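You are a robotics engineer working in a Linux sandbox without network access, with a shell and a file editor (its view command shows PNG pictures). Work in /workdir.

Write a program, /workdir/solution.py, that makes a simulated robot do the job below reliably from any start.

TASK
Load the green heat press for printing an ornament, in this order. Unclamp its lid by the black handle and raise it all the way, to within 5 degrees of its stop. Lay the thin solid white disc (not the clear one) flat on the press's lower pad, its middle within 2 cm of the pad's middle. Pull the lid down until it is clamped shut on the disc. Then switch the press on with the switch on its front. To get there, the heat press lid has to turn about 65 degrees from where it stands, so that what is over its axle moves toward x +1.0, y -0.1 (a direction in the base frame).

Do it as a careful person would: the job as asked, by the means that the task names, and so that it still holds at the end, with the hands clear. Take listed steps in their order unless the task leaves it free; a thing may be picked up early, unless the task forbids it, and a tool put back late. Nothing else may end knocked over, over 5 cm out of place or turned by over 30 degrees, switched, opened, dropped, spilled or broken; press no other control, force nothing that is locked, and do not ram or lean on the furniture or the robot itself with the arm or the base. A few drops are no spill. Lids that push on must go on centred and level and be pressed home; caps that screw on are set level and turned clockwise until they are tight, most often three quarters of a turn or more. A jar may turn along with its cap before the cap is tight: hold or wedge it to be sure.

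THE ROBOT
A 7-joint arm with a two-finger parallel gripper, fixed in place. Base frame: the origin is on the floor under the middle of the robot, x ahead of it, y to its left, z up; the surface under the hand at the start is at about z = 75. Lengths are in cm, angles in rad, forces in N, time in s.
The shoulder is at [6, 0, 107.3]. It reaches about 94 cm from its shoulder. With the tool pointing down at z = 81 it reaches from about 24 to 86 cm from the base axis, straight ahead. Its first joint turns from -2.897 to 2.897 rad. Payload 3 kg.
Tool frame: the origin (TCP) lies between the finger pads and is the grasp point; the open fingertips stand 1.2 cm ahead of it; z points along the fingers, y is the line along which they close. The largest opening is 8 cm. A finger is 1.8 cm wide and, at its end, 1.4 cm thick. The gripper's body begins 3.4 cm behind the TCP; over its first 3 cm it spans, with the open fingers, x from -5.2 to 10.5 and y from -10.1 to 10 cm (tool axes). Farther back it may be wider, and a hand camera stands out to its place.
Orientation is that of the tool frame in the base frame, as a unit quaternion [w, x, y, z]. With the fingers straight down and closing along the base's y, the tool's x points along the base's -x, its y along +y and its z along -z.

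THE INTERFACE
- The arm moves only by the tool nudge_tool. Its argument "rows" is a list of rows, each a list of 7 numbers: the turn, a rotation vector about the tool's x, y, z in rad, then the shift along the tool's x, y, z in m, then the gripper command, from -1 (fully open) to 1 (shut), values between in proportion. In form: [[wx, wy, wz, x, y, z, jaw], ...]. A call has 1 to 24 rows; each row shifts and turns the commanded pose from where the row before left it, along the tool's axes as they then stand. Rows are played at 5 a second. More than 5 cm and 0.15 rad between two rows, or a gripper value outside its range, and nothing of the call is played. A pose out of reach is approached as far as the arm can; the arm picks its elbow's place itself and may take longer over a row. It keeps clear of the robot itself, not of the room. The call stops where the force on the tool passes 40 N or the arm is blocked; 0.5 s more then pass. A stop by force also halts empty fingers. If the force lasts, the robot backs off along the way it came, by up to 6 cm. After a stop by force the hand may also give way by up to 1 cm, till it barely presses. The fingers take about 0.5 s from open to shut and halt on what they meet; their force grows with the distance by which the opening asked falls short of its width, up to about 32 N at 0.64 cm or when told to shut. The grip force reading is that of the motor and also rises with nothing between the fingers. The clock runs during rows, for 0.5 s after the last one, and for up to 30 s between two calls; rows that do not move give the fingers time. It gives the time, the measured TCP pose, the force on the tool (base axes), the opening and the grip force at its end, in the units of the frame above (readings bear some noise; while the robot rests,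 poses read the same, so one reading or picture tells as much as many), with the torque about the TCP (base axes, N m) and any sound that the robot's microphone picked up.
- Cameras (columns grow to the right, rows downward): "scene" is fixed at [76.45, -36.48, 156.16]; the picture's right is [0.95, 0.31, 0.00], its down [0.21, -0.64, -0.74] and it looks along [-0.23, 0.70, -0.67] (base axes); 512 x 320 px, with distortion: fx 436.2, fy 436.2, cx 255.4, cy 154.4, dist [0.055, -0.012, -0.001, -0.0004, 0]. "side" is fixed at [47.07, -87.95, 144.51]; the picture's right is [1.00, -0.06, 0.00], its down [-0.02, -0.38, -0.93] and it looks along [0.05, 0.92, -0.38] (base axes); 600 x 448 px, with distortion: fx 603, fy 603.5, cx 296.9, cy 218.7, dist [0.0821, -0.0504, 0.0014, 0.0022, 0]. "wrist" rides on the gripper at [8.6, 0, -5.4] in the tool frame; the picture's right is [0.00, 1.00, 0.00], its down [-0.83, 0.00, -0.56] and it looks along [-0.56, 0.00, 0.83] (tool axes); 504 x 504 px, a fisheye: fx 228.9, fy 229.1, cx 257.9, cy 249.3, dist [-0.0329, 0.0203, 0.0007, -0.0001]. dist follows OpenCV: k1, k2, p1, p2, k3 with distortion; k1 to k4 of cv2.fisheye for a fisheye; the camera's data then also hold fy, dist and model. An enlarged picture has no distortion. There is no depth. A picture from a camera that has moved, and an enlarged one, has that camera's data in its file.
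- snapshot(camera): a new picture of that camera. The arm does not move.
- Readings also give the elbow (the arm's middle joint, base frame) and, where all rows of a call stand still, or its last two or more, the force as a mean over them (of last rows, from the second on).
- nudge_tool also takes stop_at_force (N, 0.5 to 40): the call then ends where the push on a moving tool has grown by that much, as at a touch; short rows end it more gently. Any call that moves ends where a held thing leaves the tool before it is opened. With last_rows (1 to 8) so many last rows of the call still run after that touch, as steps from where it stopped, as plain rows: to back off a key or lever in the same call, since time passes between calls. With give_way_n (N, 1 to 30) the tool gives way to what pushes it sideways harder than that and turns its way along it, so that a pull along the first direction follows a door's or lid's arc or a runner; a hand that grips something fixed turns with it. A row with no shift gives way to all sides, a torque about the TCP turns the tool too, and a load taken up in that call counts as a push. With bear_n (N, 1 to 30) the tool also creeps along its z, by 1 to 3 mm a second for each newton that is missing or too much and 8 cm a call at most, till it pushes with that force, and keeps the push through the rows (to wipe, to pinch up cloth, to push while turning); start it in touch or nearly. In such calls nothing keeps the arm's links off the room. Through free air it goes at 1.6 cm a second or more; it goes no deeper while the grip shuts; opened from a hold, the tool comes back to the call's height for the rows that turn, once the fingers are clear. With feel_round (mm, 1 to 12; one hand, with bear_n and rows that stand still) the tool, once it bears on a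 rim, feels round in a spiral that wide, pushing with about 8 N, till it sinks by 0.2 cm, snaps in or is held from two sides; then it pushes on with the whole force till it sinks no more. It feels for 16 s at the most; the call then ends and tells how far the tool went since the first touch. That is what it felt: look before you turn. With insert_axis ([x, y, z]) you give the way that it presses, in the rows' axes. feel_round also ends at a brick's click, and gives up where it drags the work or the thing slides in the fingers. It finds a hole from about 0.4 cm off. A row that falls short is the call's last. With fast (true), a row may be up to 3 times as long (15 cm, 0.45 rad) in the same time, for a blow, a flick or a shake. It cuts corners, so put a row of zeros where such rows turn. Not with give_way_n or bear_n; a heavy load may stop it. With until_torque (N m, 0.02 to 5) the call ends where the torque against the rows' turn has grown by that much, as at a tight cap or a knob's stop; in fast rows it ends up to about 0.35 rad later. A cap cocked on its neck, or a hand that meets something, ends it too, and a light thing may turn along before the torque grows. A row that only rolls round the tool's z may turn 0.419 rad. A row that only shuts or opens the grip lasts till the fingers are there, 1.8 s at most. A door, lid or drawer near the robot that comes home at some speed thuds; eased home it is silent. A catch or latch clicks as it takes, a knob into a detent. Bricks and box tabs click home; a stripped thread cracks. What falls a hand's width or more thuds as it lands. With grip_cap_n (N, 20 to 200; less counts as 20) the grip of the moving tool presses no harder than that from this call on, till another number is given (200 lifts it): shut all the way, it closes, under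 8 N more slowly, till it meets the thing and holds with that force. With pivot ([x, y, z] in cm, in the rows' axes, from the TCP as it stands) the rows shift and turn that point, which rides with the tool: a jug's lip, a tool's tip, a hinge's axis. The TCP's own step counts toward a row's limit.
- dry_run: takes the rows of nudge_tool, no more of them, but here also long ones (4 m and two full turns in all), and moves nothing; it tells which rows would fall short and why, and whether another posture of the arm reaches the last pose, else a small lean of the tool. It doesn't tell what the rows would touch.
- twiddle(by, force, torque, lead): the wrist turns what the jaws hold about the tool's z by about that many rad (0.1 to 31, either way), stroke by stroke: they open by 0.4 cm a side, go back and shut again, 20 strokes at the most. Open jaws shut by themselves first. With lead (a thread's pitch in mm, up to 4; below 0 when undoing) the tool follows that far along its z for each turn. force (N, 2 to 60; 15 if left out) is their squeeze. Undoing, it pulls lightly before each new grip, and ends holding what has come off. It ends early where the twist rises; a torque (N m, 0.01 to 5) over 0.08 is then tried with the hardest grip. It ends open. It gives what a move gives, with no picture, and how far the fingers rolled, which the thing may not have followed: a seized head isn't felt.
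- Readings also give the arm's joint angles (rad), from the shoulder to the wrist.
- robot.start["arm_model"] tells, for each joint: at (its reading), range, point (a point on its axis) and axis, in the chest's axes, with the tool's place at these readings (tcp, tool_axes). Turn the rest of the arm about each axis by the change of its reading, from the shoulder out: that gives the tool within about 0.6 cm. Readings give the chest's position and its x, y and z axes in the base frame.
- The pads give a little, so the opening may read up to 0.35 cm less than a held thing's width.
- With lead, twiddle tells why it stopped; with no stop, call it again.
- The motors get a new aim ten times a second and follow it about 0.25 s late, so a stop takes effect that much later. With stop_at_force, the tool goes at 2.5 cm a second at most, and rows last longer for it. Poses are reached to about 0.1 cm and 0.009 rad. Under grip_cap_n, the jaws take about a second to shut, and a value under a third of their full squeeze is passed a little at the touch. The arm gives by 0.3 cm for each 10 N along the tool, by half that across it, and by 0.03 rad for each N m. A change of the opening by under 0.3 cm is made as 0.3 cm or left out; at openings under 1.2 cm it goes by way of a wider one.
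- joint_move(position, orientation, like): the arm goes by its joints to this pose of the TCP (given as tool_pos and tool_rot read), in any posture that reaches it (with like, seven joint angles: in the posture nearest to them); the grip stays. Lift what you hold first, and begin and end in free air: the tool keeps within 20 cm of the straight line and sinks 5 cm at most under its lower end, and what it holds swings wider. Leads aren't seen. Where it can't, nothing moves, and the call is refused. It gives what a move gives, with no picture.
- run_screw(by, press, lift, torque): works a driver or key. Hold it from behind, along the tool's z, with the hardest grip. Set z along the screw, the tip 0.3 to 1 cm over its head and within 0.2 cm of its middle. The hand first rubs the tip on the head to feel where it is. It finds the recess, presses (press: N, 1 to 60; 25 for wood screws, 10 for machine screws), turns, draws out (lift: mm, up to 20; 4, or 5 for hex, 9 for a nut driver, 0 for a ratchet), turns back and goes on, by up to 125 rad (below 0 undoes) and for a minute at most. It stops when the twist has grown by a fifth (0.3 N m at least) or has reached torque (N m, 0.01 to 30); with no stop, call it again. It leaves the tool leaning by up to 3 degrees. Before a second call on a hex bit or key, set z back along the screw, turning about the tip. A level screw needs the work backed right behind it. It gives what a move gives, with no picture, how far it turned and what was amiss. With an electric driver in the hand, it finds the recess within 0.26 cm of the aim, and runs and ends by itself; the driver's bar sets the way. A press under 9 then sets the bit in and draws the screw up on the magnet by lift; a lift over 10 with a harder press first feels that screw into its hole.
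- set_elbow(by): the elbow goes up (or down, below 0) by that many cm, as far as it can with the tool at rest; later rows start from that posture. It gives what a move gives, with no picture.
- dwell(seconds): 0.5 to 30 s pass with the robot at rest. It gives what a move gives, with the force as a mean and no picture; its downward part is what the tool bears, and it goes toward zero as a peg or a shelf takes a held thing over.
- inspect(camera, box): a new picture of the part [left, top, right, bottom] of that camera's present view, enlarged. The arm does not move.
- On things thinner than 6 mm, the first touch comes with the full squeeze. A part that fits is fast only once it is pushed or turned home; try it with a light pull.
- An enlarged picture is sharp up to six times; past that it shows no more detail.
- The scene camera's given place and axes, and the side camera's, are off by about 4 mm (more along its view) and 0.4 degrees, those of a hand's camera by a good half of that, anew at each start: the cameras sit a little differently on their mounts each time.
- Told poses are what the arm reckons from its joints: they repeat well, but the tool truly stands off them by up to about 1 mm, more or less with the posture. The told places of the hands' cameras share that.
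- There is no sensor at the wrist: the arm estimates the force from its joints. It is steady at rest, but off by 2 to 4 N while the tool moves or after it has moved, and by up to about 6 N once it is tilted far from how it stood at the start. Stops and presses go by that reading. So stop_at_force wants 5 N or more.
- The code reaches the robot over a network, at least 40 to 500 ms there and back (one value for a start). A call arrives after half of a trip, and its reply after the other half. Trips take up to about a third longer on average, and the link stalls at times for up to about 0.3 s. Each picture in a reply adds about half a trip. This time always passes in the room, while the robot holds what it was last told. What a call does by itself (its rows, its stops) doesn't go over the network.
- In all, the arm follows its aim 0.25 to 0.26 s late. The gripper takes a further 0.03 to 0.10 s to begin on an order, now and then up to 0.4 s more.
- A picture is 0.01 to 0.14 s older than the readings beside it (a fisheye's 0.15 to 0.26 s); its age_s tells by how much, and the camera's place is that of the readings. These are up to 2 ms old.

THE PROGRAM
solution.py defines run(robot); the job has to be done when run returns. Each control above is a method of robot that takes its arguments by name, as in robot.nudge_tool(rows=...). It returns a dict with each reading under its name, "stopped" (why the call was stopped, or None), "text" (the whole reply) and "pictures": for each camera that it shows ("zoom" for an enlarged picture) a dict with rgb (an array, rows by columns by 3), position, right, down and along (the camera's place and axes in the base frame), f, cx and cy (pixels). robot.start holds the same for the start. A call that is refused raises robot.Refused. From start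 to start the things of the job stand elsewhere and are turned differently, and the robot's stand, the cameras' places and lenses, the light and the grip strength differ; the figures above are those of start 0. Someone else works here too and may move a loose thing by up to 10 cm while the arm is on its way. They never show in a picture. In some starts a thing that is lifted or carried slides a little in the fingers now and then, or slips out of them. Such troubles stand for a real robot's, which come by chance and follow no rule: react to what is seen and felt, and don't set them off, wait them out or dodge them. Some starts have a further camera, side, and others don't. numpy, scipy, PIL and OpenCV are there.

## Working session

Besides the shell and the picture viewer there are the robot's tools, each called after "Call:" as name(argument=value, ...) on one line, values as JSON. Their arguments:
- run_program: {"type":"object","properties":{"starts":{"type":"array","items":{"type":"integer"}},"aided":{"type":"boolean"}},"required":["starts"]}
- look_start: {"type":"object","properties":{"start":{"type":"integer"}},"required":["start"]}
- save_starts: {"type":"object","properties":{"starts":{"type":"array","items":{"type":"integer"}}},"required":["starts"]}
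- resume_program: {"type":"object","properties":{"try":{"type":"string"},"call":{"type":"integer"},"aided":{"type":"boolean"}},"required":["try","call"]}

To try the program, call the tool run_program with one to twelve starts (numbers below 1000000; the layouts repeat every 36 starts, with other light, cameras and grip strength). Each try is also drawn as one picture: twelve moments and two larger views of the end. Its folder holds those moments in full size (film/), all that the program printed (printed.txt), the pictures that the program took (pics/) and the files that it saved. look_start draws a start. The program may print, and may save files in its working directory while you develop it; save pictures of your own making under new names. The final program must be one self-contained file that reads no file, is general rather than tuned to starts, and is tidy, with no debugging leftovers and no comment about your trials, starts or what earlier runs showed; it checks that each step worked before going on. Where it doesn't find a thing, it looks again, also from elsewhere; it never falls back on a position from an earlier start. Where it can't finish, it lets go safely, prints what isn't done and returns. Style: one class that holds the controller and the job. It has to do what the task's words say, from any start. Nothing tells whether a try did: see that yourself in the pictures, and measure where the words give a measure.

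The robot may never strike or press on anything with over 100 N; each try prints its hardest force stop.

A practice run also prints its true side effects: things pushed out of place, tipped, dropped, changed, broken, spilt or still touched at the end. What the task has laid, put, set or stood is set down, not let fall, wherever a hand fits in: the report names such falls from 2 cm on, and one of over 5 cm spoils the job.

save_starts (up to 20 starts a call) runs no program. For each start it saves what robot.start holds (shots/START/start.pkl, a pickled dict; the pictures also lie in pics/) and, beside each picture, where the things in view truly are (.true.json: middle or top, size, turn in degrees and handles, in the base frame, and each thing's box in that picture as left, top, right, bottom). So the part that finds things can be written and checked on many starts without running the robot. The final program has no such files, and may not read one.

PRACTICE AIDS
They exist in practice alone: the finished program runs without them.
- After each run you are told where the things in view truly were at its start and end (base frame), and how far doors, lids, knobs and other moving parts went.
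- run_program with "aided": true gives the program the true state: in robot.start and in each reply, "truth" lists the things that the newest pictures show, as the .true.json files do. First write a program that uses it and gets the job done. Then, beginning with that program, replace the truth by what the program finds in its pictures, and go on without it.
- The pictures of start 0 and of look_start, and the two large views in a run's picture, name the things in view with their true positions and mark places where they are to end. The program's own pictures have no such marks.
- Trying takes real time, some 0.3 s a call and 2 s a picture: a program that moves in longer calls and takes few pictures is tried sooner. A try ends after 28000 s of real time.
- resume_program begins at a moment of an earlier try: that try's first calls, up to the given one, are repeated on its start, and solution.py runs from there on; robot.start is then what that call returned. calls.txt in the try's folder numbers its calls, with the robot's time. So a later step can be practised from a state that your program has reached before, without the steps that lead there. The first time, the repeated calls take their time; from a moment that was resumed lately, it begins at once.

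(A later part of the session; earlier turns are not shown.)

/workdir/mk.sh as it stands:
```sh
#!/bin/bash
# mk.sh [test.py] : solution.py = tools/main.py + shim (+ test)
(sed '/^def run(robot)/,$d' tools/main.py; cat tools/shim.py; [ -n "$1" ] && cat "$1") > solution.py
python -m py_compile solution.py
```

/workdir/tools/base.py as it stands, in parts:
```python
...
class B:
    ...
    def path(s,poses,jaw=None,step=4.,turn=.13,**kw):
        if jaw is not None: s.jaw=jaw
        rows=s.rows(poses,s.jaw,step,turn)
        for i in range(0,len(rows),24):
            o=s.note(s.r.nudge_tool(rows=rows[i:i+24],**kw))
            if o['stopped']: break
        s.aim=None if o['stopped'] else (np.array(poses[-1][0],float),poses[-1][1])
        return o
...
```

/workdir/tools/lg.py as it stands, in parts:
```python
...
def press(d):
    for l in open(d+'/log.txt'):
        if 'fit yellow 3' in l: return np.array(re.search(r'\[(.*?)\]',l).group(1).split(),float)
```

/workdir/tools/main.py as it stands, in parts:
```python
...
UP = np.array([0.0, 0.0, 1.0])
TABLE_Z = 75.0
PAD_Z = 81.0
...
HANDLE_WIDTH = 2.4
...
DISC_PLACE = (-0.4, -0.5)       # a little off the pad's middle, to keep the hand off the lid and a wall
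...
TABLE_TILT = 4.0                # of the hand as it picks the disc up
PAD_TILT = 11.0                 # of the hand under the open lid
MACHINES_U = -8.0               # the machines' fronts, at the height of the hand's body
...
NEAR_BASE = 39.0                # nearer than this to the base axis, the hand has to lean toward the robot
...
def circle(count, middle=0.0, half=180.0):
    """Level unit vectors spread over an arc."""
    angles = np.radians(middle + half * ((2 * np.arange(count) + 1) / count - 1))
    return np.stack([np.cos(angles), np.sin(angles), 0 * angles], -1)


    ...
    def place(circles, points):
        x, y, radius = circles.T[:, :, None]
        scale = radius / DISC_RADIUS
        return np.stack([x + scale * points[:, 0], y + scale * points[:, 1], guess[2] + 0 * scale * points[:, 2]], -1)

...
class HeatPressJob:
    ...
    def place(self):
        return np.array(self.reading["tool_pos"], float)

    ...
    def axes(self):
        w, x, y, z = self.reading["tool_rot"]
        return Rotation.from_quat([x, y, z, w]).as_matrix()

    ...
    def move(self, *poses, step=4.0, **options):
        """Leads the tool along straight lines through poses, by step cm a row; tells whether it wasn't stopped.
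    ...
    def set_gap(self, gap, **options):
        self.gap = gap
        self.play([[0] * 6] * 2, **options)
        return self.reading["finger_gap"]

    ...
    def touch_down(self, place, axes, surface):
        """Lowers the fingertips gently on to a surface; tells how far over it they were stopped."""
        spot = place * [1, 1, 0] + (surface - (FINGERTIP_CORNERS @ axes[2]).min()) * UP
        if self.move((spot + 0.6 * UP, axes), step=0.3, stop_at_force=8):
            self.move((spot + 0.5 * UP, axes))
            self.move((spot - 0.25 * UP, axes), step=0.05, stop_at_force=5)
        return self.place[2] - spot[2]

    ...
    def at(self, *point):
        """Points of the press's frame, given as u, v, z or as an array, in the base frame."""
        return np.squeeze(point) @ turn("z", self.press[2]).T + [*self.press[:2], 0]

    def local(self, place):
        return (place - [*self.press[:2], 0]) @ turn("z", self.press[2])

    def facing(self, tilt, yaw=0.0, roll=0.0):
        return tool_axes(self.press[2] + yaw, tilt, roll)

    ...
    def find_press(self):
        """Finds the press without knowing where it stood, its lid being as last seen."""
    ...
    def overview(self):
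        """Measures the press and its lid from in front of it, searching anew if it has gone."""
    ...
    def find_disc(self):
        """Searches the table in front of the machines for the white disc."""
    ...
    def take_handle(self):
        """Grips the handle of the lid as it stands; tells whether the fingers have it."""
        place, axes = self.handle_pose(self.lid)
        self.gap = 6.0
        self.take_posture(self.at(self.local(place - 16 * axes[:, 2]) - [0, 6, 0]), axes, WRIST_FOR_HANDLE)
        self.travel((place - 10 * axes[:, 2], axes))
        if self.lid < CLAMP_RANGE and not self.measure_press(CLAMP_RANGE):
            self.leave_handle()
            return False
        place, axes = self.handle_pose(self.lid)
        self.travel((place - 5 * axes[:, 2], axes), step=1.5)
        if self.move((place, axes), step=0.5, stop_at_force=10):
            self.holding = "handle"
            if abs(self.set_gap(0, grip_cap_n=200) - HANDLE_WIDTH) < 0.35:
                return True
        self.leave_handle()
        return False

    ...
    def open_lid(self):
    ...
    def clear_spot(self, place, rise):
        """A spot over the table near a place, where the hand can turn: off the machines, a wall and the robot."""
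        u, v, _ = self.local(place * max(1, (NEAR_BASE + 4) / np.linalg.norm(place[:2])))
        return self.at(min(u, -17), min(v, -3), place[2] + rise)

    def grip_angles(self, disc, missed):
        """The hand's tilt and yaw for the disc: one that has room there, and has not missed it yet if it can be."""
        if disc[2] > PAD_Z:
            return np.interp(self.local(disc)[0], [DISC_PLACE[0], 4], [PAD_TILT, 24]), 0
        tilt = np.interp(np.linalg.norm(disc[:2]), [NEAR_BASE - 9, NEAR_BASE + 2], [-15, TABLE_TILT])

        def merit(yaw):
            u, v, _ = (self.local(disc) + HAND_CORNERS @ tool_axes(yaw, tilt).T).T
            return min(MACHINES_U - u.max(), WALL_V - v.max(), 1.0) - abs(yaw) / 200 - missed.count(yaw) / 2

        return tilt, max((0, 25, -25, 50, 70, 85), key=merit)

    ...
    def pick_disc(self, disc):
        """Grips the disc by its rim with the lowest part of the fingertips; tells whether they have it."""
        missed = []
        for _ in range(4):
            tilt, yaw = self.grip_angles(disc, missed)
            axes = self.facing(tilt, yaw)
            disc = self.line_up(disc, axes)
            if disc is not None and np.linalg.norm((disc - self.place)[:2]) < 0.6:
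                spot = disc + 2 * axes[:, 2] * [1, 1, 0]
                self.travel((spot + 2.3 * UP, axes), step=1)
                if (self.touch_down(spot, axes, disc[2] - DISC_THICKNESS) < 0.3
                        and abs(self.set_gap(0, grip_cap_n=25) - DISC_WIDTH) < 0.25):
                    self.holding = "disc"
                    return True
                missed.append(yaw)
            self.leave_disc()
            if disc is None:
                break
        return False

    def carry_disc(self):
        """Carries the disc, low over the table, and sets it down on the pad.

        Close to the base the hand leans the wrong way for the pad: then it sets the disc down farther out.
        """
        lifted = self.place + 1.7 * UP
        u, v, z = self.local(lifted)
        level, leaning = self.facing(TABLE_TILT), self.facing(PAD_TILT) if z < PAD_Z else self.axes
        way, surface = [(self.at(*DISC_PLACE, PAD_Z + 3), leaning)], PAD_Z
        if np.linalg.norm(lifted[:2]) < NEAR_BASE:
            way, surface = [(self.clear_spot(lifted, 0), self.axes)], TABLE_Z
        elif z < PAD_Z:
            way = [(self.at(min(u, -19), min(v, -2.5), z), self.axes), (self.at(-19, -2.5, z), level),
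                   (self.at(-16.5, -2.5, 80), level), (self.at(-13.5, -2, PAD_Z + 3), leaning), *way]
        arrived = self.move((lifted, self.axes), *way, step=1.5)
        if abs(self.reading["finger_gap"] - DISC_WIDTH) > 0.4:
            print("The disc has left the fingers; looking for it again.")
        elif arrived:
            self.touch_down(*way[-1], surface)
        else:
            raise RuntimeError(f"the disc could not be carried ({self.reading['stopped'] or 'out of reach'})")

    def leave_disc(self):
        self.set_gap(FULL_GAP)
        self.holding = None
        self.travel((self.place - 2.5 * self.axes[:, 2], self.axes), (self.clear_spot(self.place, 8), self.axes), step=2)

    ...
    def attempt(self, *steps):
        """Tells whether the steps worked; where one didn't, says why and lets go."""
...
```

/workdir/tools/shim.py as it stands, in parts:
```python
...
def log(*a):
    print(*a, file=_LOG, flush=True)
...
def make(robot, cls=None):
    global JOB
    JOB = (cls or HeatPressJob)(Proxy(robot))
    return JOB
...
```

View /workdir/runs/024_start209/film.png

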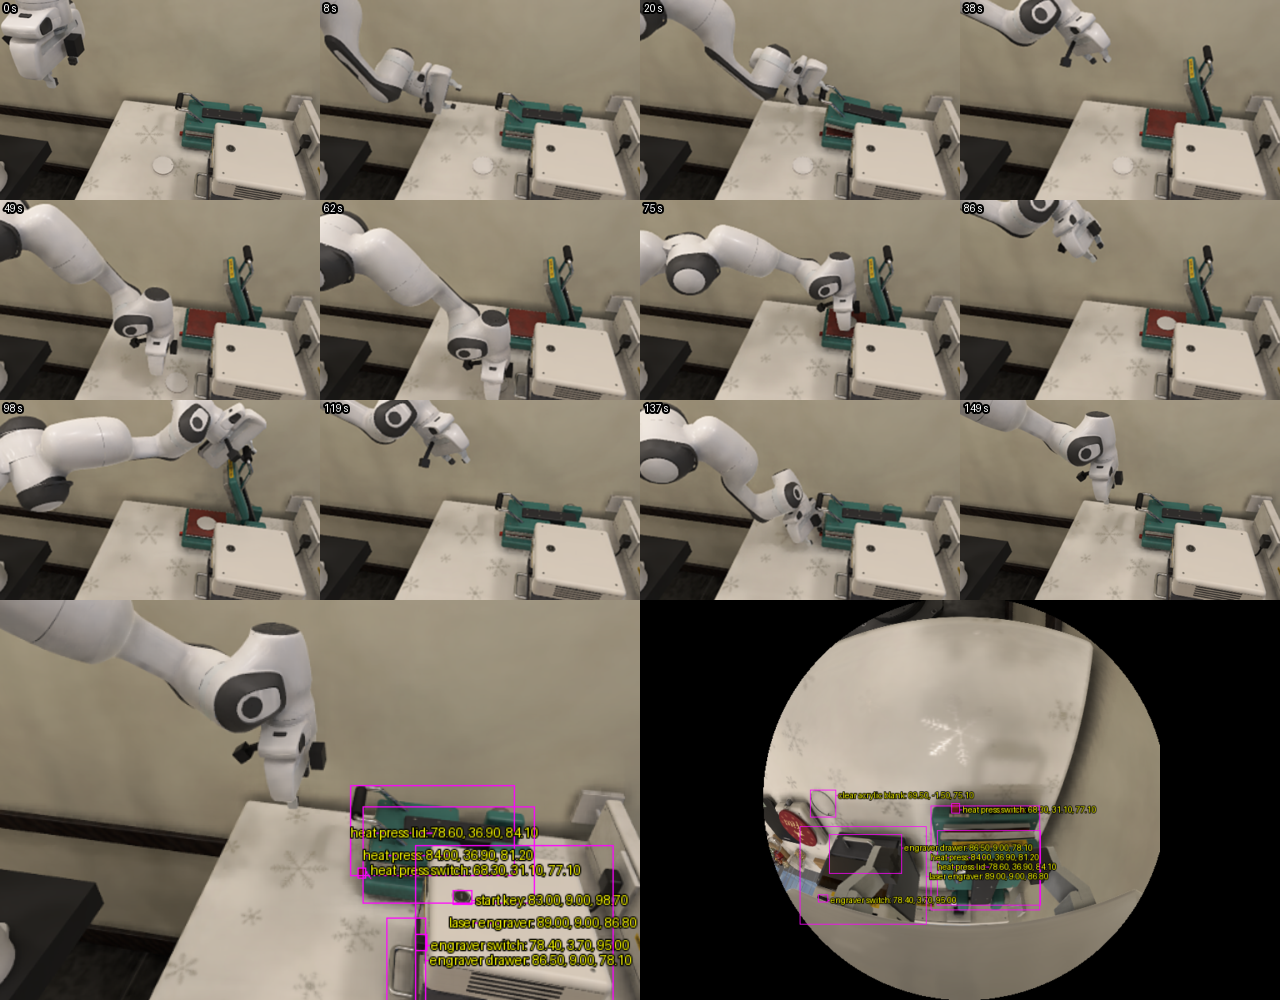

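```bash
cd /workdir && python - <<'E'
s=open('tools/main.py').read()
old=s[s.index("        if disc[2] > PAD_Z:\n"):s.index("        def merit(yaw):")]
new='''        depth = self.local(disc)[0]
        if disc[2] > PAD_Z:
            return np.interp(depth, [DISC_PLACE[0], 4], [PAD_TILT, 24]), 0
        tilt = np.interp(depth, [MACHINES_U - 7, MACHINES_U + 2], [TABLE_TILT, 16])
        tilt = np.interp(np.linalg.norm(disc[:2]), [NEAR_BASE - 9, NEAR_BASE + 2], [-15, tilt])

'''
s=s.replace(old,new)
s=s.replace("""                spot = disc + 2 * axes[:, 2] * [1, 1, 0]
""","""                spot = disc + np.clip(tilt / 30, -0.3, 0.3) * circle(1, self.press[2] + yaw)[0]
""")
s=s.replace("""        level, leaning = self.facing(TABLE_TILT), self.facing(PAD_TILT) if z < PAD_Z else self.axes
""","""        tilt = np.degrees(np.arccos(-self.axes[2, 2]))
        level, leaning = self.facing(tilt), self.facing(max(tilt, PAD_TILT))
""")
s=s.replace("""            self.holding = "handle"
            if abs(""","""            self.holding = "handle"
            self.set_gap(HANDLE_WIDTH + 0.6)
            if abs(""")
open('tools/main.py','w').write(s)
E
python - <<'E'
import sys; sys.path.insert(0,'/workdir/tools')
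import main as m
print(m.circle(1,30))
E
cat > /tmp/t3.py <<'E'
def put(j, place, yaw=0, tilt=4, surface=TABLE_Z):
    assert any(j.pick_disc(j.find_disc()) for _ in range(3))
    u, v, z = j.local(j.place) + 1.7 * UP
    ax = j.facing(tilt, yaw)
    ok = j.move((j.at(u, v, z), j.axes), (j.at(min(u, -19), min(v, -3), z), j.axes), (j.clear_spot(place * [1, 1, 0] + z * UP, 0), ax), (place * [1, 1, 0] + z * UP, ax), step=2)
    if ok: j.touch_down(place, ax, surface)
    j.leave_disc(); j.overview()
    log("==== put", ok, j.local(place).round(1), place.round(1))
def run(robot):
    j = make(robot)
    j.find_press(); j.open_lid()
    k = round(robot.start["tool_pos"][0]), round(robot.start["tool_pos"][1])
    log(k)
    if k == (46, 4): put(j, j.at(-7.0, -27, 0), 0, 11)
    elif k == (38, 31): put(j, j.at(-12.8, -1, 0), 0, 8)
    else: put(j, j.at(-5.0, -17.5, 0), 0, 12)
    log(j.attempt(j.load_disc))
E
./mk.sh /tmp/t3.py
```

```text
[[0.8660254 0.5       0.       ]]
```

Call:
run_program(starts=[5,1,4])

```text
start 5: the program ran to its end; ended at 129 s after 93 calls; force stops 0; side effects: none; picture: runs/025_start5/film.png
truly, at the start (base frame, cm): heat press lid middle [73.6, 37.0, 84.0], turned to -0.0 degrees (shut 0.0, open 65.0); white print blank middle [47.6, 18.0, 75.1], turned 163.0 degrees; heat press switch middle [63.4, 32.7, 77.1], slid to 0.0 (shut 0.0, open 1.4); engraver switch middle [73.4, 3.7, 95.0], slid to 0.0 (shut 0.0, open 1.4); start key middle [78.0, 9.0, 98.7], slid to -0.0 (shut 0.0, open 0.2); clear acrylic blank middle [64.5, -1.5, 75.1], turned -90.0 degrees
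truly, at the end (base frame, cm): heat press lid middle [81.6, 36.9, 98.5], turned to 65.0 degrees (shut 0.0, open 65.0); white print blank middle [61.1, 35.2, 77.3], turned 166.0 degrees; heat press pad top [72.9, 36.9, 81.0], turned -90.0 degrees; heat press switch middle [63.3, 32.5, 77.1], slid to 0.0 (shut 0.0, open 1.4); engraver switch middle [73.4, 3.7, 95.0], slid to 0.0 (shut 0.0, open 1.4)
truly, parts that move: heat press lid turns from 0 (shut) to 65 (open) degrees: -0 at the start, -0 to 65 on the way, 65 at the end; heat press switch slides from 0 (shut) to 14 (open) mm: 0 at the start, 0 to 0 on the way, 0 at the end; engraver switch slides from 0 (shut) to 14 (open) mm: 0 at the start, 0 to 0 on the way, 0 at the end; start key slides from 0 (shut) to 2 (open) mm: -0 at the start, -0 to -0 on the way, -0 at the end; engraver drawer slides from 0 (shut) to 155 (open) mm: 0 at the start, 0 to 0 on the way, 0 at the end; turntable plate turns from 0 (shut) to 360 (open) degrees: 0 at the start, 0 to 0 on the way, 0 at the end; turntable switch slides from 0 (shut) to 14 (open) mm: 0 at the start, 0 to 0 on the way, 0 at the end
The disc has left the fingers; looking for it again.
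Trouble: the white disc is not to be seen.

start 1: the program ran to its end; ended at 119 s after 71 calls; force stops 0; side effects: none; picture: runs/025_start1/film.png
truly, at the start (base frame, cm): heat press lid middle [73.6, 32.0, 84.0], turned to -0.0 degrees (shut 0.0, open 65.0); white print blank middle [55.3, 2.6, 75.1], turned 159.0 degrees; heat press switch middle [63.4, 27.7, 77.1], slid to 0.0 (shut 0.0, open 1.4)
truly, at the end (base frame, cm): heat press lid middle [81.6, 32.0, 98.5], turned to 65.0 degrees (shut 0.0, open 65.0); white print blank middle [73.0, 31.4, 81.1], turned 166.0 degrees; heat press pad top [73.0, 31.9, 81.0], turned -90.0 degrees; heat press switch middle [63.3, 27.6, 77.1], slid to 0.02 (shut 0.0, open 1.4); start key middle [78.0, 4.0, 98.7], slid to -0.0 (shut 0.0, open 0.2); engraver switch middle [73.4, -1.3, 95.0], slid to 0.0 (shut 0.0, open 1.4)
truly, parts that move: heat press lid turns from 0 (shut) to 65 (open) degrees: -0 at the start, -0 to 65 on the way, 65 at the end; heat press switch slides from 0 (shut) to 14 (open) mm: 0 at the start, 0 to 0.3 on the way, 0.2 at the end; engraver switch slides from 0 (shut) to 14 (open) mm: 0 at the start, 0 to 0 on the way, 0 at the end; start key slides from 0 (shut) to 2 (open) mm: -0 at the start, -0 to -0 on the way, -0 at the end; engraver drawer slides from 0 (shut) to 155 (open) mm: 0 at the start, 0 to 0 on the way, 0 at the end; turntable switch slides from 0 (shut) to 14 (open) mm: 0 at the start, 0 to 0 on the way, 0 at the end; turntable plate turns from 0 (shut) to 360 (open) degrees: 0 at the start, 0 to 0 on the way, 0 at the end

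start 4: the program ran to its end; ended at 136 s after 83 calls; force stops 1, the hardest at 40 N; side effects: none; picture: runs/025_start4/film.png
truly, at the start (base frame, cm): heat press lid middle [73.6, 27.0, 84.0], turned to -0.0 degrees (shut 0.0, open 65.0); white print blank middle [42.4, 8.8, 75.1], turned -27.0 degrees; heat press switch middle [63.4, 22.7, 77.1], slid to 0.0 (shut 0.0, open 1.4)
truly, at the end (base frame, cm): heat press lid middle [81.6, 27.0, 98.5], turned to 65.0 degrees (shut 0.0, open 65.0); white print blank middle [72.5, 26.3, 81.1], turned -34.0 degrees; heat press pad top [73.0, 26.9, 81.0], turned -90.0 degrees; heat press switch middle [63.3, 22.6, 77.1], slid to 0.0 (shut 0.0, open 1.4); start key middle [78.0, -1.0, 98.7], slid to -0.0 (shut 0.0, open 0.2); engraver switch middle [73.4, -6.3, 95.0], slid to 0.0 (shut 0.0, open 1.4)
truly, parts that move: heat press lid turns from 0 (shut) to 65 (open) degrees: -0 at the start, -0 to 65 on the way, 65 at the end; heat press switch slides from 0 (shut) to 14 (open) mm: 0 at the start, 0 to 0 on the way, 0 at the end; engraver switch slides from 0 (shut) to 14 (open) mm: 0 at the start, 0 to 0 on the way, 0 at the end; start key slides from 0 (shut) to 2 (open) mm: -0 at the start, -0 to -0 on the way, -0 at the end; engraver drawer slides from 0 (shut) to 155 (open) mm: 0 at the start, 0 to 0 on the way, 0 at the end; turntable switch slides from 0 (shut) to 14 (open) mm: 0 at the start, 0 to 0 on the way, 0 at the end; turntable plate turns from 0 (shut) to 360 (open) degrees: 0 at the start, 0 to 0 on the way, 0 at the end
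```

```bash
cd /workdir && sed -n '/find_disc/,$p' runs/025_start5/log.txt | cut -c1-120; echo; sed -n '/==== put/,$p' runs/025_start4/log.txt | cut -c1-250 | grep -E 'STOP|disc  |put|carry'; grep STOP runs/025_start4/log.txt | cut -c1-230; ls runs/025_start5/pics | tail -20
```

```text
 25  45.7 find_disc<<genexpr>      [-30.12 -19.92 112.12] F [ 0.  0. -1.] gap 8.0 elb [-73. -39. 139.] q [ 0.45 -0.48 -0
   disc [-25.46 -18.73  75.3 ] r 3.71 e 0.96 b 0.12
 28  48.9 line_up<pick_disc        [-25.43 -18.88  83.23] F [-0.  0. -1.] gap 8.0 elb [-54. -31. 137.] q [ 0.41  0.2  -0
 29  50.3 line_up<pick_disc        [-25.48 -18.66  79.33] F [ 0. -0. -0.] gap 8.0 elb [-51. -29. 135.] q [ 0.43  0.32 -0
   fit dark 2 [ 0.04  0.02 -0.04] 0.86
   disc [-25.47 -18.62  75.3 ] r 3.70 e 0.92 b 0.19
 33  52.4 pick_disc<<genexpr>      [-25.31 -18.59  77.58] F [-1. -0. -0.] gap 8.0 elb [-49. -29. 134.] q [ 0.43  0.38 -0
 34  54.0 touch_down<pick_disc     [-25.29 -18.57  76.87] F [-1.  1. -0.] gap 8.0 elb [-49. -28. 133.] q [ 0.44  0.4  -0
 35  55.2 touch_down<pick_disc     [-25.28 -18.57  76.76] F [-1.  1. -0.] gap 8.0 elb [-49. -28. 133.] q [ 0.44  0.41 -0
 36  58.8 touch_down<pick_disc     [-25.29 -18.56  76.29] F [0. 1. 0.] gap 8.0 elb [-48. -28. 133.] q [ 0.44  0.42 -0.04
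 37  60.2 set_gap<pick_disc        [-25.29 -18.56  76.29] F [0. 1. 0.] gap 7.44 elb [-48. -28. 133.] q [ 0.44  0.42 -0.0
 38  63.8 put<run                  [ -7.05 -27.06  78.08] F [-0.  1.  1.] gap 7.44 elb [-42. -33. 128.] q [ 0.16  0.61 -
 39  65.6 touch_down<put           [ -7.06 -27.04  77.05] F [ 1. -0.  1.] gap 7.44 elb [-42. -33. 128.] q [ 0.16  0.64 -
 40  66.8 touch_down<put           [ -7.05 -27.01  76.93] F [ 1. -0.  1.] gap 7.44 elb [-42. -33. 128.] q [ 0.16  0.64 -
 41  70.7 touch_down<put           [ -7.02 -27.01  76.39] F [-0. -0.  0.] gap 7.44 elb [-42. -32. 127.] q [ 0.16  0.66 -
 42  71.9 set_gap<leave_disc       [ -7.02 -27.    76.39] F [-0. -0.  0.] gap 8.0 elb [-42. -32. 127.] q [ 0.16  0.66 -0
 43  74.5 leave_disc<put           [-17.04 -27.11  84.45] F [ 1.  1. -1.] gap 8.0 elb [-51. -33. 136.] q [ 0.2   0.27 -0
 44  77.5 overview<put             [-26.    -4.05 112.05] F [-1.  1.  2.] gap 8.0 elb [-69. -36. 140.] q [ 0.52 -0.3   0
   fit dark 2 [72.77 36.86  0.39] 0.84
   fit yellow 1 [64.96] 0.42
==== put True [ -6.9 -27.    0. ] [66.1  9.8  0. ]
   disc [-5.48  4.72 81.3 ] r 4.00 e 0.17 b -0.13
 48  80.2 find_disc<load_disc      [-30.02 -20.04 112.06] F [ 0. -0.  0.] gap 8.0 elb [-72. -42. 139.] q [ 0.62 -0.48 -0
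   disc [ -7.03 -26.98  75.3 ] r 3.73 e 0.97 b 0.21
 51  83.5 line_up<pick_disc        [-17.11 -27.11  83.31] F [-0. -1.  0.] gap 8.0 elb [-50. -31. 135.] q [ 0.41  0.31 -0
 52  85.8 line_up<pick_disc        [ -6.91 -27.02  79.33] F [-1.  1. -0.] gap 8.0 elb [-43. -30. 129.] q [ 0.3   0.59 -0
   fit dark 2 [-0.04 -0.04  0.06] 0.6
   disc [ -6.89 -27.04  75.3 ] r 3.70 e 0.91 b 0.26
 56  87.9 pick_disc<load_disc      [ -6.48 -27.04  77.6 ] F [-0.  1. -0.] gap 8.0 elb [-42. -30. 128.] q [ 0.29  0.64 -0
 57  89.5 touch_down<pick_disc     [ -6.46 -27.09  76.99] F [-1.  1.  0.] gap 8.0 elb [-42. -30. 127.] q [ 0.29  0.65 -0
 58  90.7 touch_down<pick_disc     [ -6.43 -27.09  76.9 ] F [-1.  1.  1.] gap 8.0 elb [-42. -30. 127.] q [ 0.29  0.66 -0
 59  94.6 touch_down<pick_disc     [ -6.61 -27.09  76.42] F [-3.  0.  2.] gap 8.0 elb [-42. -30. 127.] q [ 0.27  0.67 -0
 60  95.9 set_gap<pick_disc        [ -6.59 -27.11  76.43] F [-1.  0.  0.] gap 7.35 elb [-42. -30. 127.] q [ 0.27  0.67 -
 61 101.3 carry_disc<load_disc     [-18.95  -8.32  78.02] F [ 0.  0. -0.] gap 7.35 elb [-51. -19. 130.] q [ 0.93  0.56 -
 62 104.9 carry_disc<load_disc     [-9.53 -1.41 83.96] F [-1.  0. -0.] gap 4.46 elb [-49. -18. 128.] q [ 0.92  0.65 -0.3
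 63 106.1 set_gap<leave_disc       [-9.5  -1.43 83.97] F [-1.  0. -0.] gap 7.97 elb [-49. -18. 128.] q [ 0.92  0.65 -0.3
 64 108.5 leave_disc<load_disc     [-16.98  -2.97  91.95] F [-1.  1. -0.] gap 7.97 elb [-56. -23. 135.] q [ 1.1   0.33 -
 65 110.7 overview<load_disc       [-25.98  -4.04 112.04] F [-0.  0.  2.] gap 7.97 elb [-64. -41. 139.] q [ 1.31 -0.34 -
   fit dark 2 [72.84 36.95  0.39] 0.55
   fit yellow 1 [64.92] 0.42
 68 113.1 find_disc<load_disc      [-30.08 -20.01 111.97] F [-0.  0. -0.] gap 7.97 elb [-66. -52. 136.] q [ 1.31 -0.66 -
   disc [-11.01  -1.08  75.3 ] r 3.67 e 0.39 b -0.00
   disc [-44.7  -10.92  75.3 ] r 3.35 e 0.06 b 0.00
   disc [ -2.54 -55.33  75.3 ] r 3.93 e 0.24 b -0.00
   disc [ -0.2  -51.39  75.3 ] r 3.88 e 0.16 b 0.00
 74 116.3 find_disc<load_disc      [-24.02 -35.04 111.98] F [-0. -1. -1.] gap 7.97 elb [-68. -55. 134.] q [ 1.18 -0.73 -
   disc [ -5.55 -48.35  75.3 ] r 3.79 e 0.29 b 0.01
   disc [-44.95 -20.26  75.3 ] r 3.99 e 0.07 b 0.00
   disc [  0.24 -53.66  75.3 ] r 3.39 e 0.25 b 0.00
   disc [ -3.27 -53.62  75.3 ] r 3.85 e 0.24 b 0.02
 80 120.1 find_disc<load_disc      [-24.03  -2.99 112.01] F [-1.  0.  0.] gap 7.97 elb [-60. -34. 139.] q [ 1.67 -0.08 -
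   disc [-11.17  -1.63  75.3 ] r 3.84 e 0.80 b 0.05
   disc [-56.18   8.59  75.3 ] r 3.48 e 0.20 b 0.00
   disc [-46.95  -6.25  75.3 ] r 4.04 e 0.14 b 0.00
   disc [-51.89   8.62  75.3 ] r 3.54 e 0.20 b 0.00
 86 125.0 find_disc<load_disc      [-30.04 -54.94 111.92] F [ 0. -0. -1.] gap 7.97 elb [-77. -60. 127.] q [ 0.9  -1.04 -
   disc [  0.81 -51.45  75.3 ] r 3.39 e 0.25 b 0.00
   disc [ -2.52 -51.45  75.3 ] r 4.00 e 0.17 b 0.05
   disc [-46.19 -50.29  75.3 ] r 3.28 e 0.31 b -0.01
   disc [-45.57 -33.96  75.3 ] r 3.93 e 0.07 b 0.01
 92 127.2 set_gap<let_go           [-30.03 -54.91 111.93] F [-0. -0. -1.] gap 7.97 elb [-77. -60. 127.] q [ 0.9  -1.04 -
 93 129.0 back_off<let_go          [-30.1  -54.87 119.89] F [ 0. -1. -1.] gap 7.97 elb [-76. -59. 129.] q [ 0.93 -0.99 -
False

==== put True [ -5.  -17.5   0. ] [68.1  9.3  0. ]
 48  81.4 find_disc<load_disc      [-30.04 -19.93 112.05] F [ 2.  2. -0.] gap 8.0 elb [-76. -32. 138.] q [ 0.35 -0.57 -0.15  2.49 -0.08  1.22  0.26]  
 51  84.7 line_up<pick_disc        [-17.08 -17.6   83.3 ] F [-1.  1.  2.] gap 8.0 elb [-50. -22. 135.] q [ 0.34  0.31 -0.16  2.53 -0.13  0.04  0.33]  
 52  87.1 line_up<pick_disc        [ -4.94 -17.63  79.23] F [-2.  2.  0.] gap 8.0 elb [-42. -22. 128.] q [ 0.2   0.62 -0.06  2.09 -0.08  0.16  0.24]  
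 56  89.6 pick_disc<load_disc      [ -4.63 -17.55  77.52] F [0. 1. 0.] gap 8.0 elb [-41. -22. 127.] q [ 0.2   0.67 -0.06  2.06 -0.08  0.14  0.25]  
 57  91.0 touch_down<pick_disc     [ -4.64 -17.53  76.91] F [-0.  2.  1.] gap 8.0 elb [-41. -22. 126.] q [ 0.2   0.69 -0.06  2.05 -0.08  0.13  0.25]  
 58  92.3 touch_down<pick_disc     [ -4.61 -17.55  76.83] F [-0.  1.  1.] gap 8.0 elb [-41. -22. 127.] q [ 0.2   0.69 -0.05  2.05 -0.08  0.13  0.24]  
 59  94.7 touch_down<pick_disc     [ -4.67 -17.58  76.69] F [0. 2. 1.] gap 8.0 elb [-41. -23. 126.] q [ 0.17  0.69 -0.03  2.05 -0.08  0.13  0.23] STOP stopped in row 9: the force on the tool changed by as much as was asked; the com 
 60  95.7 set_gap<pick_disc        [ -4.64 -17.57  76.81] F [-1.  2.  2.] gap 4.81 elb [-41. -22. 127.] q [ 0.19  0.69 -0.04  2.05 -0.08  0.12  0.24] STOP stopped in row 1: the force on the tool passed its limit at 40 N (the readings a 
 61  97.0 set_gap<leave_disc       [ -4.62 -17.58  76.81] F [-1.  1.  1.] gap 8.0 elb [-41. -22. 126.] q [ 0.19  0.69 -0.04  2.05 -0.08  0.12  0.24]  
 62  99.8 leave_disc<pick_disc     [-16.98 -17.48  84.79] F [-0. -0. -1.] gap 8.0 elb [-51. -23. 136.] q [ 0.33  0.26 -0.15  2.54 -0.13  0.07  0.32]  
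 63 101.1 line_up<pick_disc        [-16.96 -17.46  83.37] F [ 1.  1. -0.] gap 8.0 elb [-50. -22. 135.] q [ 0.35  0.31 -0.17  2.52 -0.14  0.04  0.34]  
 64 103.6 line_up<pick_disc        [ -4.79 -17.51  79.32] F [-3.  1.  0.] gap 8.0 elb [-42. -22. 128.] q [ 0.2   0.62 -0.06  2.08 -0.09  0.16  0.25]  
 68 105.8 pick_disc<load_disc      [ -4.5  -17.62  77.6 ] F [-1.  1.  3.] gap 8.0 elb [-41. -22. 127.] q [ 0.2   0.67 -0.06  2.06 -0.09  0.14  0.25]  
 69 107.3 touch_down<pick_disc     [ -4.51 -17.63  76.98] F [1. 0. 2.] gap 8.0 elb [-41. -22. 126.] q [ 0.2   0.69 -0.06  2.05 -0.09  0.13  0.25]  
 70 108.6 touch_down<pick_disc     [ -4.53 -17.62  76.9 ] F [0. 1. 2.] gap 8.0 elb [-41. -22. 126.] q [ 0.2   0.69 -0.06  2.05 -0.09  0.13  0.25]  
 71 111.7 touch_down<pick_disc     [ -4.51 -17.68  76.58] F [-0. -0.  1.] gap 8.0 elb [-41. -23. 126.] q [ 0.18  0.7  -0.04  2.05 -0.08  0.12  0.23] STOP stopped in row 12: the force on the tool changed by as much as was asked; the co 
 72 112.9 set_gap<pick_disc        [ -4.51 -17.71  76.61] F [-1. -2.  2.] gap 7.34 elb [-41. -22. 126.] q [ 0.19  0.7  -0.05  2.05 -0.08  0.12  0.24]  
 73 118.4 carry_disc<load_disc     [-18.07  -2.36  78.87] F [-2.  1.  1.] gap 7.34 elb [-50. -12. 131.] q [ 0.82  0.52 -0.31  2.35  0.04  0.05  0.54]  
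 74 122.4 carry_disc<load_disc     [-0.24 -0.4  83.96] F [-2. -1.  1.] gap 7.34 elb [-44. -13. 125.] q [ 0.6   0.74 -0.23  1.72  0.07  0.45  0.39]  
 75 124.3 touch_down<carry_disc    [-0.44 -0.52 83.03] F [-1.  1.  2.] gap 7.34 elb [-43. -13. 125.] q [ 0.59  0.75 -0.22  1.73  0.08  0.43  0.38]  
 76 125.6 touch_down<carry_disc    [-0.43 -0.54 82.9 ] F [-0.  1.  2.] gap 7.34 elb [-43. -13. 125.] q [ 0.59  0.75 -0.22  1.73  0.08  0.42  0.38]  
 77 128.5 touch_down<carry_disc    [-0.42 -0.56 82.59] F [-1. -0.  3.] gap 7.34 elb [-43. -13. 125.] q [ 0.59  0.75 -0.22  1.73  0.08  0.42  0.38] STOP stopped in row 11: the force on the tool changed by as much as was asked; the co 
 78 129.6 set_gap<leave_disc       [-0.42 -0.56 82.59] F [-1. -0.  2.] gap 8.0 elb [-43. -13. 125.] q [ 0.59  0.75 -0.22  1.73  0.08  0.42  0.38]  
 79 132.8 leave_disc<load_disc     [-17.01  -2.95  90.59] F [-1. -0.  1.] gap 8.0 elb [-55. -18. 137.] q [ 0.85  0.22 -0.39  2.38 -0.14  0.31  0.61]  
 80 135.1 overview<load_disc       [-26.07  -3.88 112.03] F [-1.  1.  1.] gap 8.0 elb [-70. -35. 139.] q [ 0.9  -0.5  -0.31  2.58 -0.82  0.68  1.15]  
 19  35.5 swing<open_lid           [  9.22  -0.05 112.  ] F [-3. -0. -2.] gap 2.84 elb [-44. -23. 131.] q [ 0.04  0.53  0.36  1.5  -1.12  0.44 -0.42] STOP stopped in row 17: the force on the tool changed by as much as was asked; t
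 36  60.3 touch_down<pick_disc     [-30.51 -18.01  76.33] F [0. 2. 0.] gap 8.0 elb [-49. -23. 134.] q [ 0.22  0.33 -0.06  2.77 -0.38 -0.03  0.55] STOP stopped in row 14: the force on the tool changed by as much as was asked; the c
 41  71.5 touch_down<put           [ -4.97 -17.54  76.58] F [-2. -0.  2.] gap 7.42 elb [-41. -25. 126.] q [ 0.04  0.69  0.09  2.02 -0.28  0.24  0.36] STOP stopped in row 10: the force on the tool changed by as much as was asked; t
 59  94.7 touch_down<pick_disc     [ -4.67 -17.58  76.69] F [0. 2. 1.] gap 8.0 elb [-41. -23. 126.] q [ 0.17  0.69 -0.03  2.05 -0.08  0.13  0.23] STOP stopped in row 9: the force on the tool changed by as much as was asked; the co
 60  95.7 set_gap<pick_disc        [ -4.64 -17.57  76.81] F [-1.  2.  2.] gap 4.81 elb [-41. -22. 127.] q [ 0.19  0.69 -0.04  2.05 -0.08  0.12  0.24] STOP stopped in row 1: the force on the tool passed its limit at 40 N (the readi
 71 111.7 touch_down<pick_disc     [ -4.51 -17.68  76.58] F [-0. -0.  1.] gap 8.0 elb [-41. -23. 126.] q [ 0.18  0.7  -0.04  2.05 -0.08  0.12  0.23] STOP stopped in row 12: the force on the tool changed by as much as was asked; th
 77 128.5 touch_down<carry_disc    [-0.42 -0.56 82.59] F [-1. -0.  3.] gap 7.34 elb [-43. -13. 125.] q [ 0.59  0.75 -0.22  1.73  0.08  0.42  0.38] STOP stopped in row 11: the force on the tool changed by as much as was asked; the 
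099_zoom.json
099_zoom.png
100_zoom.json
100_zoom.png
101_zoom.json
101_zoom.png
102_zoom.json
102_zoom.png
103_zoom.json
103_zoom.png
106_zoom.json
106_zoom.png
107_zoom.json
107_zoom.png
108_zoom.json
108_zoom.png
109_zoom.json
109_zoom.png
110_zoom.json
110_zoom.png
```

View /workdir/runs/025_start5/film.png

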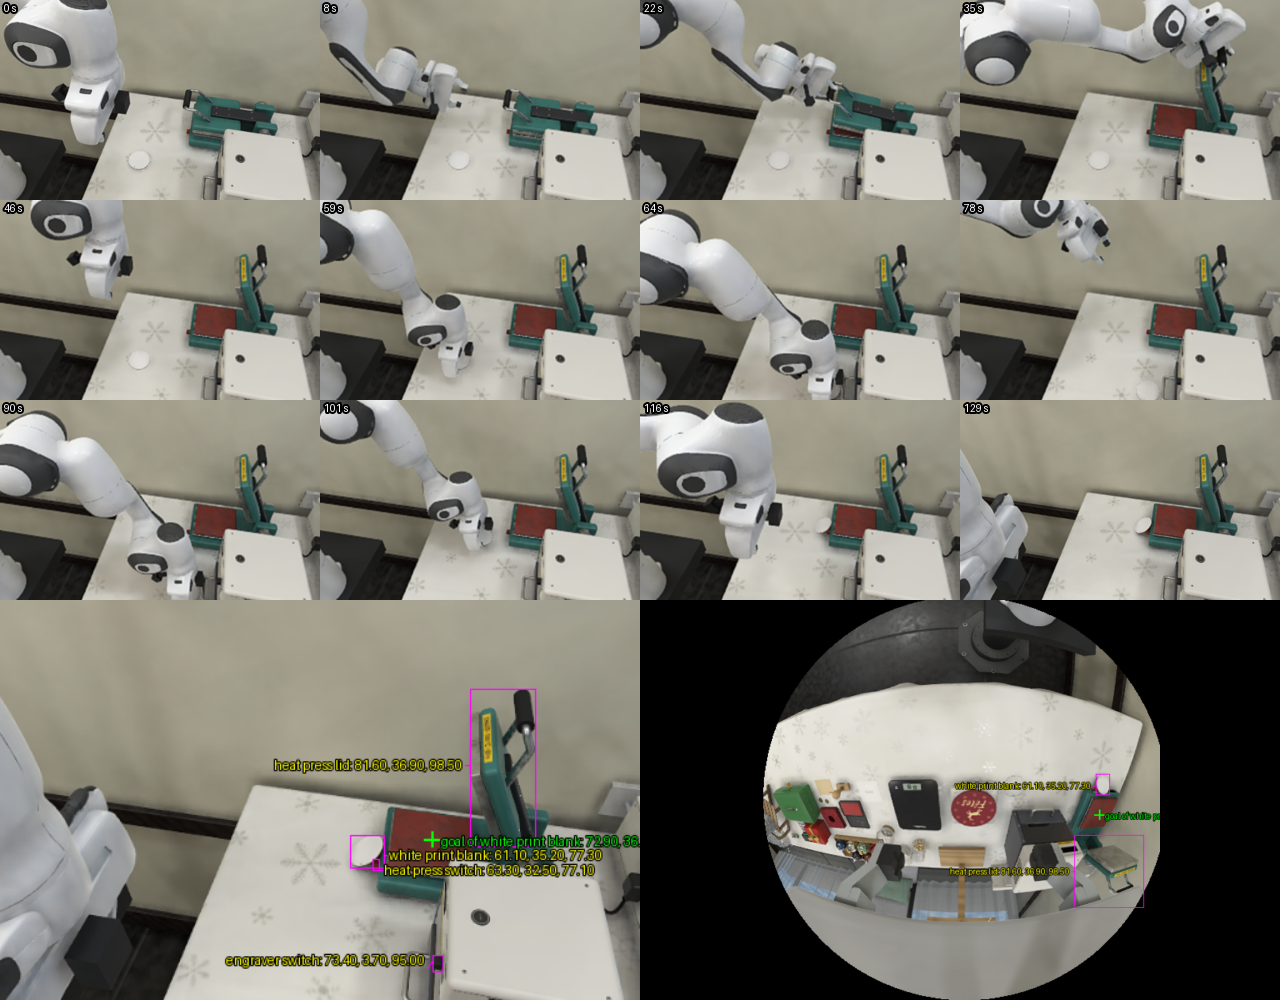

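```bash
cd /workdir && ls runs/025_start5/pics | grep png | tr '\n' ' '; sed -n 62,72p runs/025_start5/calls.txt; cat tools/geo.py | head -40; cat tools/cat.py
```

```text
000_scene.png 000_side.png 000_wrist.png 001_scene.png 002_wrist.png 003_side.png 005_zoom.png 006_zoom.png 010_zoom.png 030_zoom.png 032_zoom.png 034_zoom.png 037_zoom.png 038_zoom.png 039_zoom.png 057_zoom.png 058_zoom.png 059_zoom.png 061_zoom.png 062_zoom.png 066_zoom.png 067_zoom.png 068_zoom.png 083_zoom.png 084_zoom.png 086_zoom.png 087_zoom.png 088_zoom.png 089_zoom.png 090_zoom.png 093_zoom.png 094_zoom.png 095_zoom.png 096_zoom.png 097_zoom.png 099_zoom.png 100_zoom.png 101_zoom.png 102_zoom.png 103_zoom.png 106_zoom.png 107_zoom.png 108_zoom.png 109_zoom.png 110_zoom.png 62 104.9 s nudge_tool
63 106.1 s nudge_tool
64 108.5 s nudge_tool
65 110.7 s nudge_tool
66 110.8 s inspect
67 111.0 s inspect
68 113.1 s nudge_tool
69 113.2 s inspect
70 113.5 s inspect
71 113.8 s inspect
72 114.0 s inspect
import json,cv2,numpy as np,sys
sys.path.insert(0,'/workdir/tools')
from base import *
def load(f):
    c=json.load(open(f+'.json')); c['rgb']=cv2.imread(f+'.png')[:,:,::-1].copy()
    for k in('position','right','down','along'): c[k]=np.array(c[k])
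    return c
def ray(c,u,v):
    d=c['along']+c['right']*(u-c['cx'])/c['f']+c['down']*(v-c['cy'])/c['f']; return d/np.linalg.norm(d)
def tri(obs):
    A=np.zeros((3,3));b=np.zeros(3)
    for c,u,v in obs:
        d=ray(c,u,v);M=np.eye(3)-np.outer(d,d);A+=M;b+=M@c['position']
    p=np.linalg.solve(A,b)
    return p,max(np.linalg.norm(np.cross(p-c['position'],ray(c,u,v))) for c,u,v in obs)
def hit(c,u,v,ax,val):
    d=ray(c,u,v); return c['position']+d*(val-c['position'][ax])/d[ax]
import pickle,glob
def shot(n):
    s=pickle.load(open(f'/workdir/shots/{n}/start.pkl','rb')); T={}
    for f in glob.glob(f'/workdir/shots/{n}/pics/*.true.json'):
        for t in json.load(open(f))['things']: T[t['name']]=t
    l=T['heat press lid']; pv=np.array(l['pivot']); d=pv-np.array(l['centre']); yaw=np.arctan2(d[1],d[0])
    O=pv-Rz(yaw)@[16,0,85]
    return s,T,O,yaw
def rect(c,O,yaw,z,ur,vr,res):
    u=np.arange(ur[1],ur[0],-res); v=np.arange(vr[1],vr[0],-res)
    U,V=np.meshgrid(u,v,indexing='ij'); P=np.stack([U,V,np.full_like(U,z)],-1)@Rz(yaw).T+O
    q=project(c,P).astype(np.float32)
    return cv2.remap(np.ascontiguousarray(c['rgb'][:,:,::-1]),q[...,0],q[...,1],cv2.INTER_LINEAR)
import sys,cv2,numpy as np
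out=sys.argv[1]; cols=int(sys.argv[2]); ims=[cv2.imread(f) for f in sys.argv[3:]]
h=max(i.shape[0] for i in ims); w=max(i.shape[1] for i in ims)
rows=(len(ims)+cols-1)//cols
M=np.zeros((rows*h,cols*w,3),np.uint8)
for k,i in enumerate(ims): M[k//cols*h:k//cols*h+i.shape[0],k%cols*w:k%cols*w+i.shape[1]]=i
cv2.imwrite(out,M)
```

```bash
cd /workdir && P=runs/025_start5/pics; python tools/cat.py view/lean.png 2 $P/083_zoom.png $P/084_zoom.png $P/087_zoom.png $P/100_zoom.png; python -c "
import cv2;print(cv2.imread('view/lean.png').shape)"
```

```text
(1008, 1008, 3)
```

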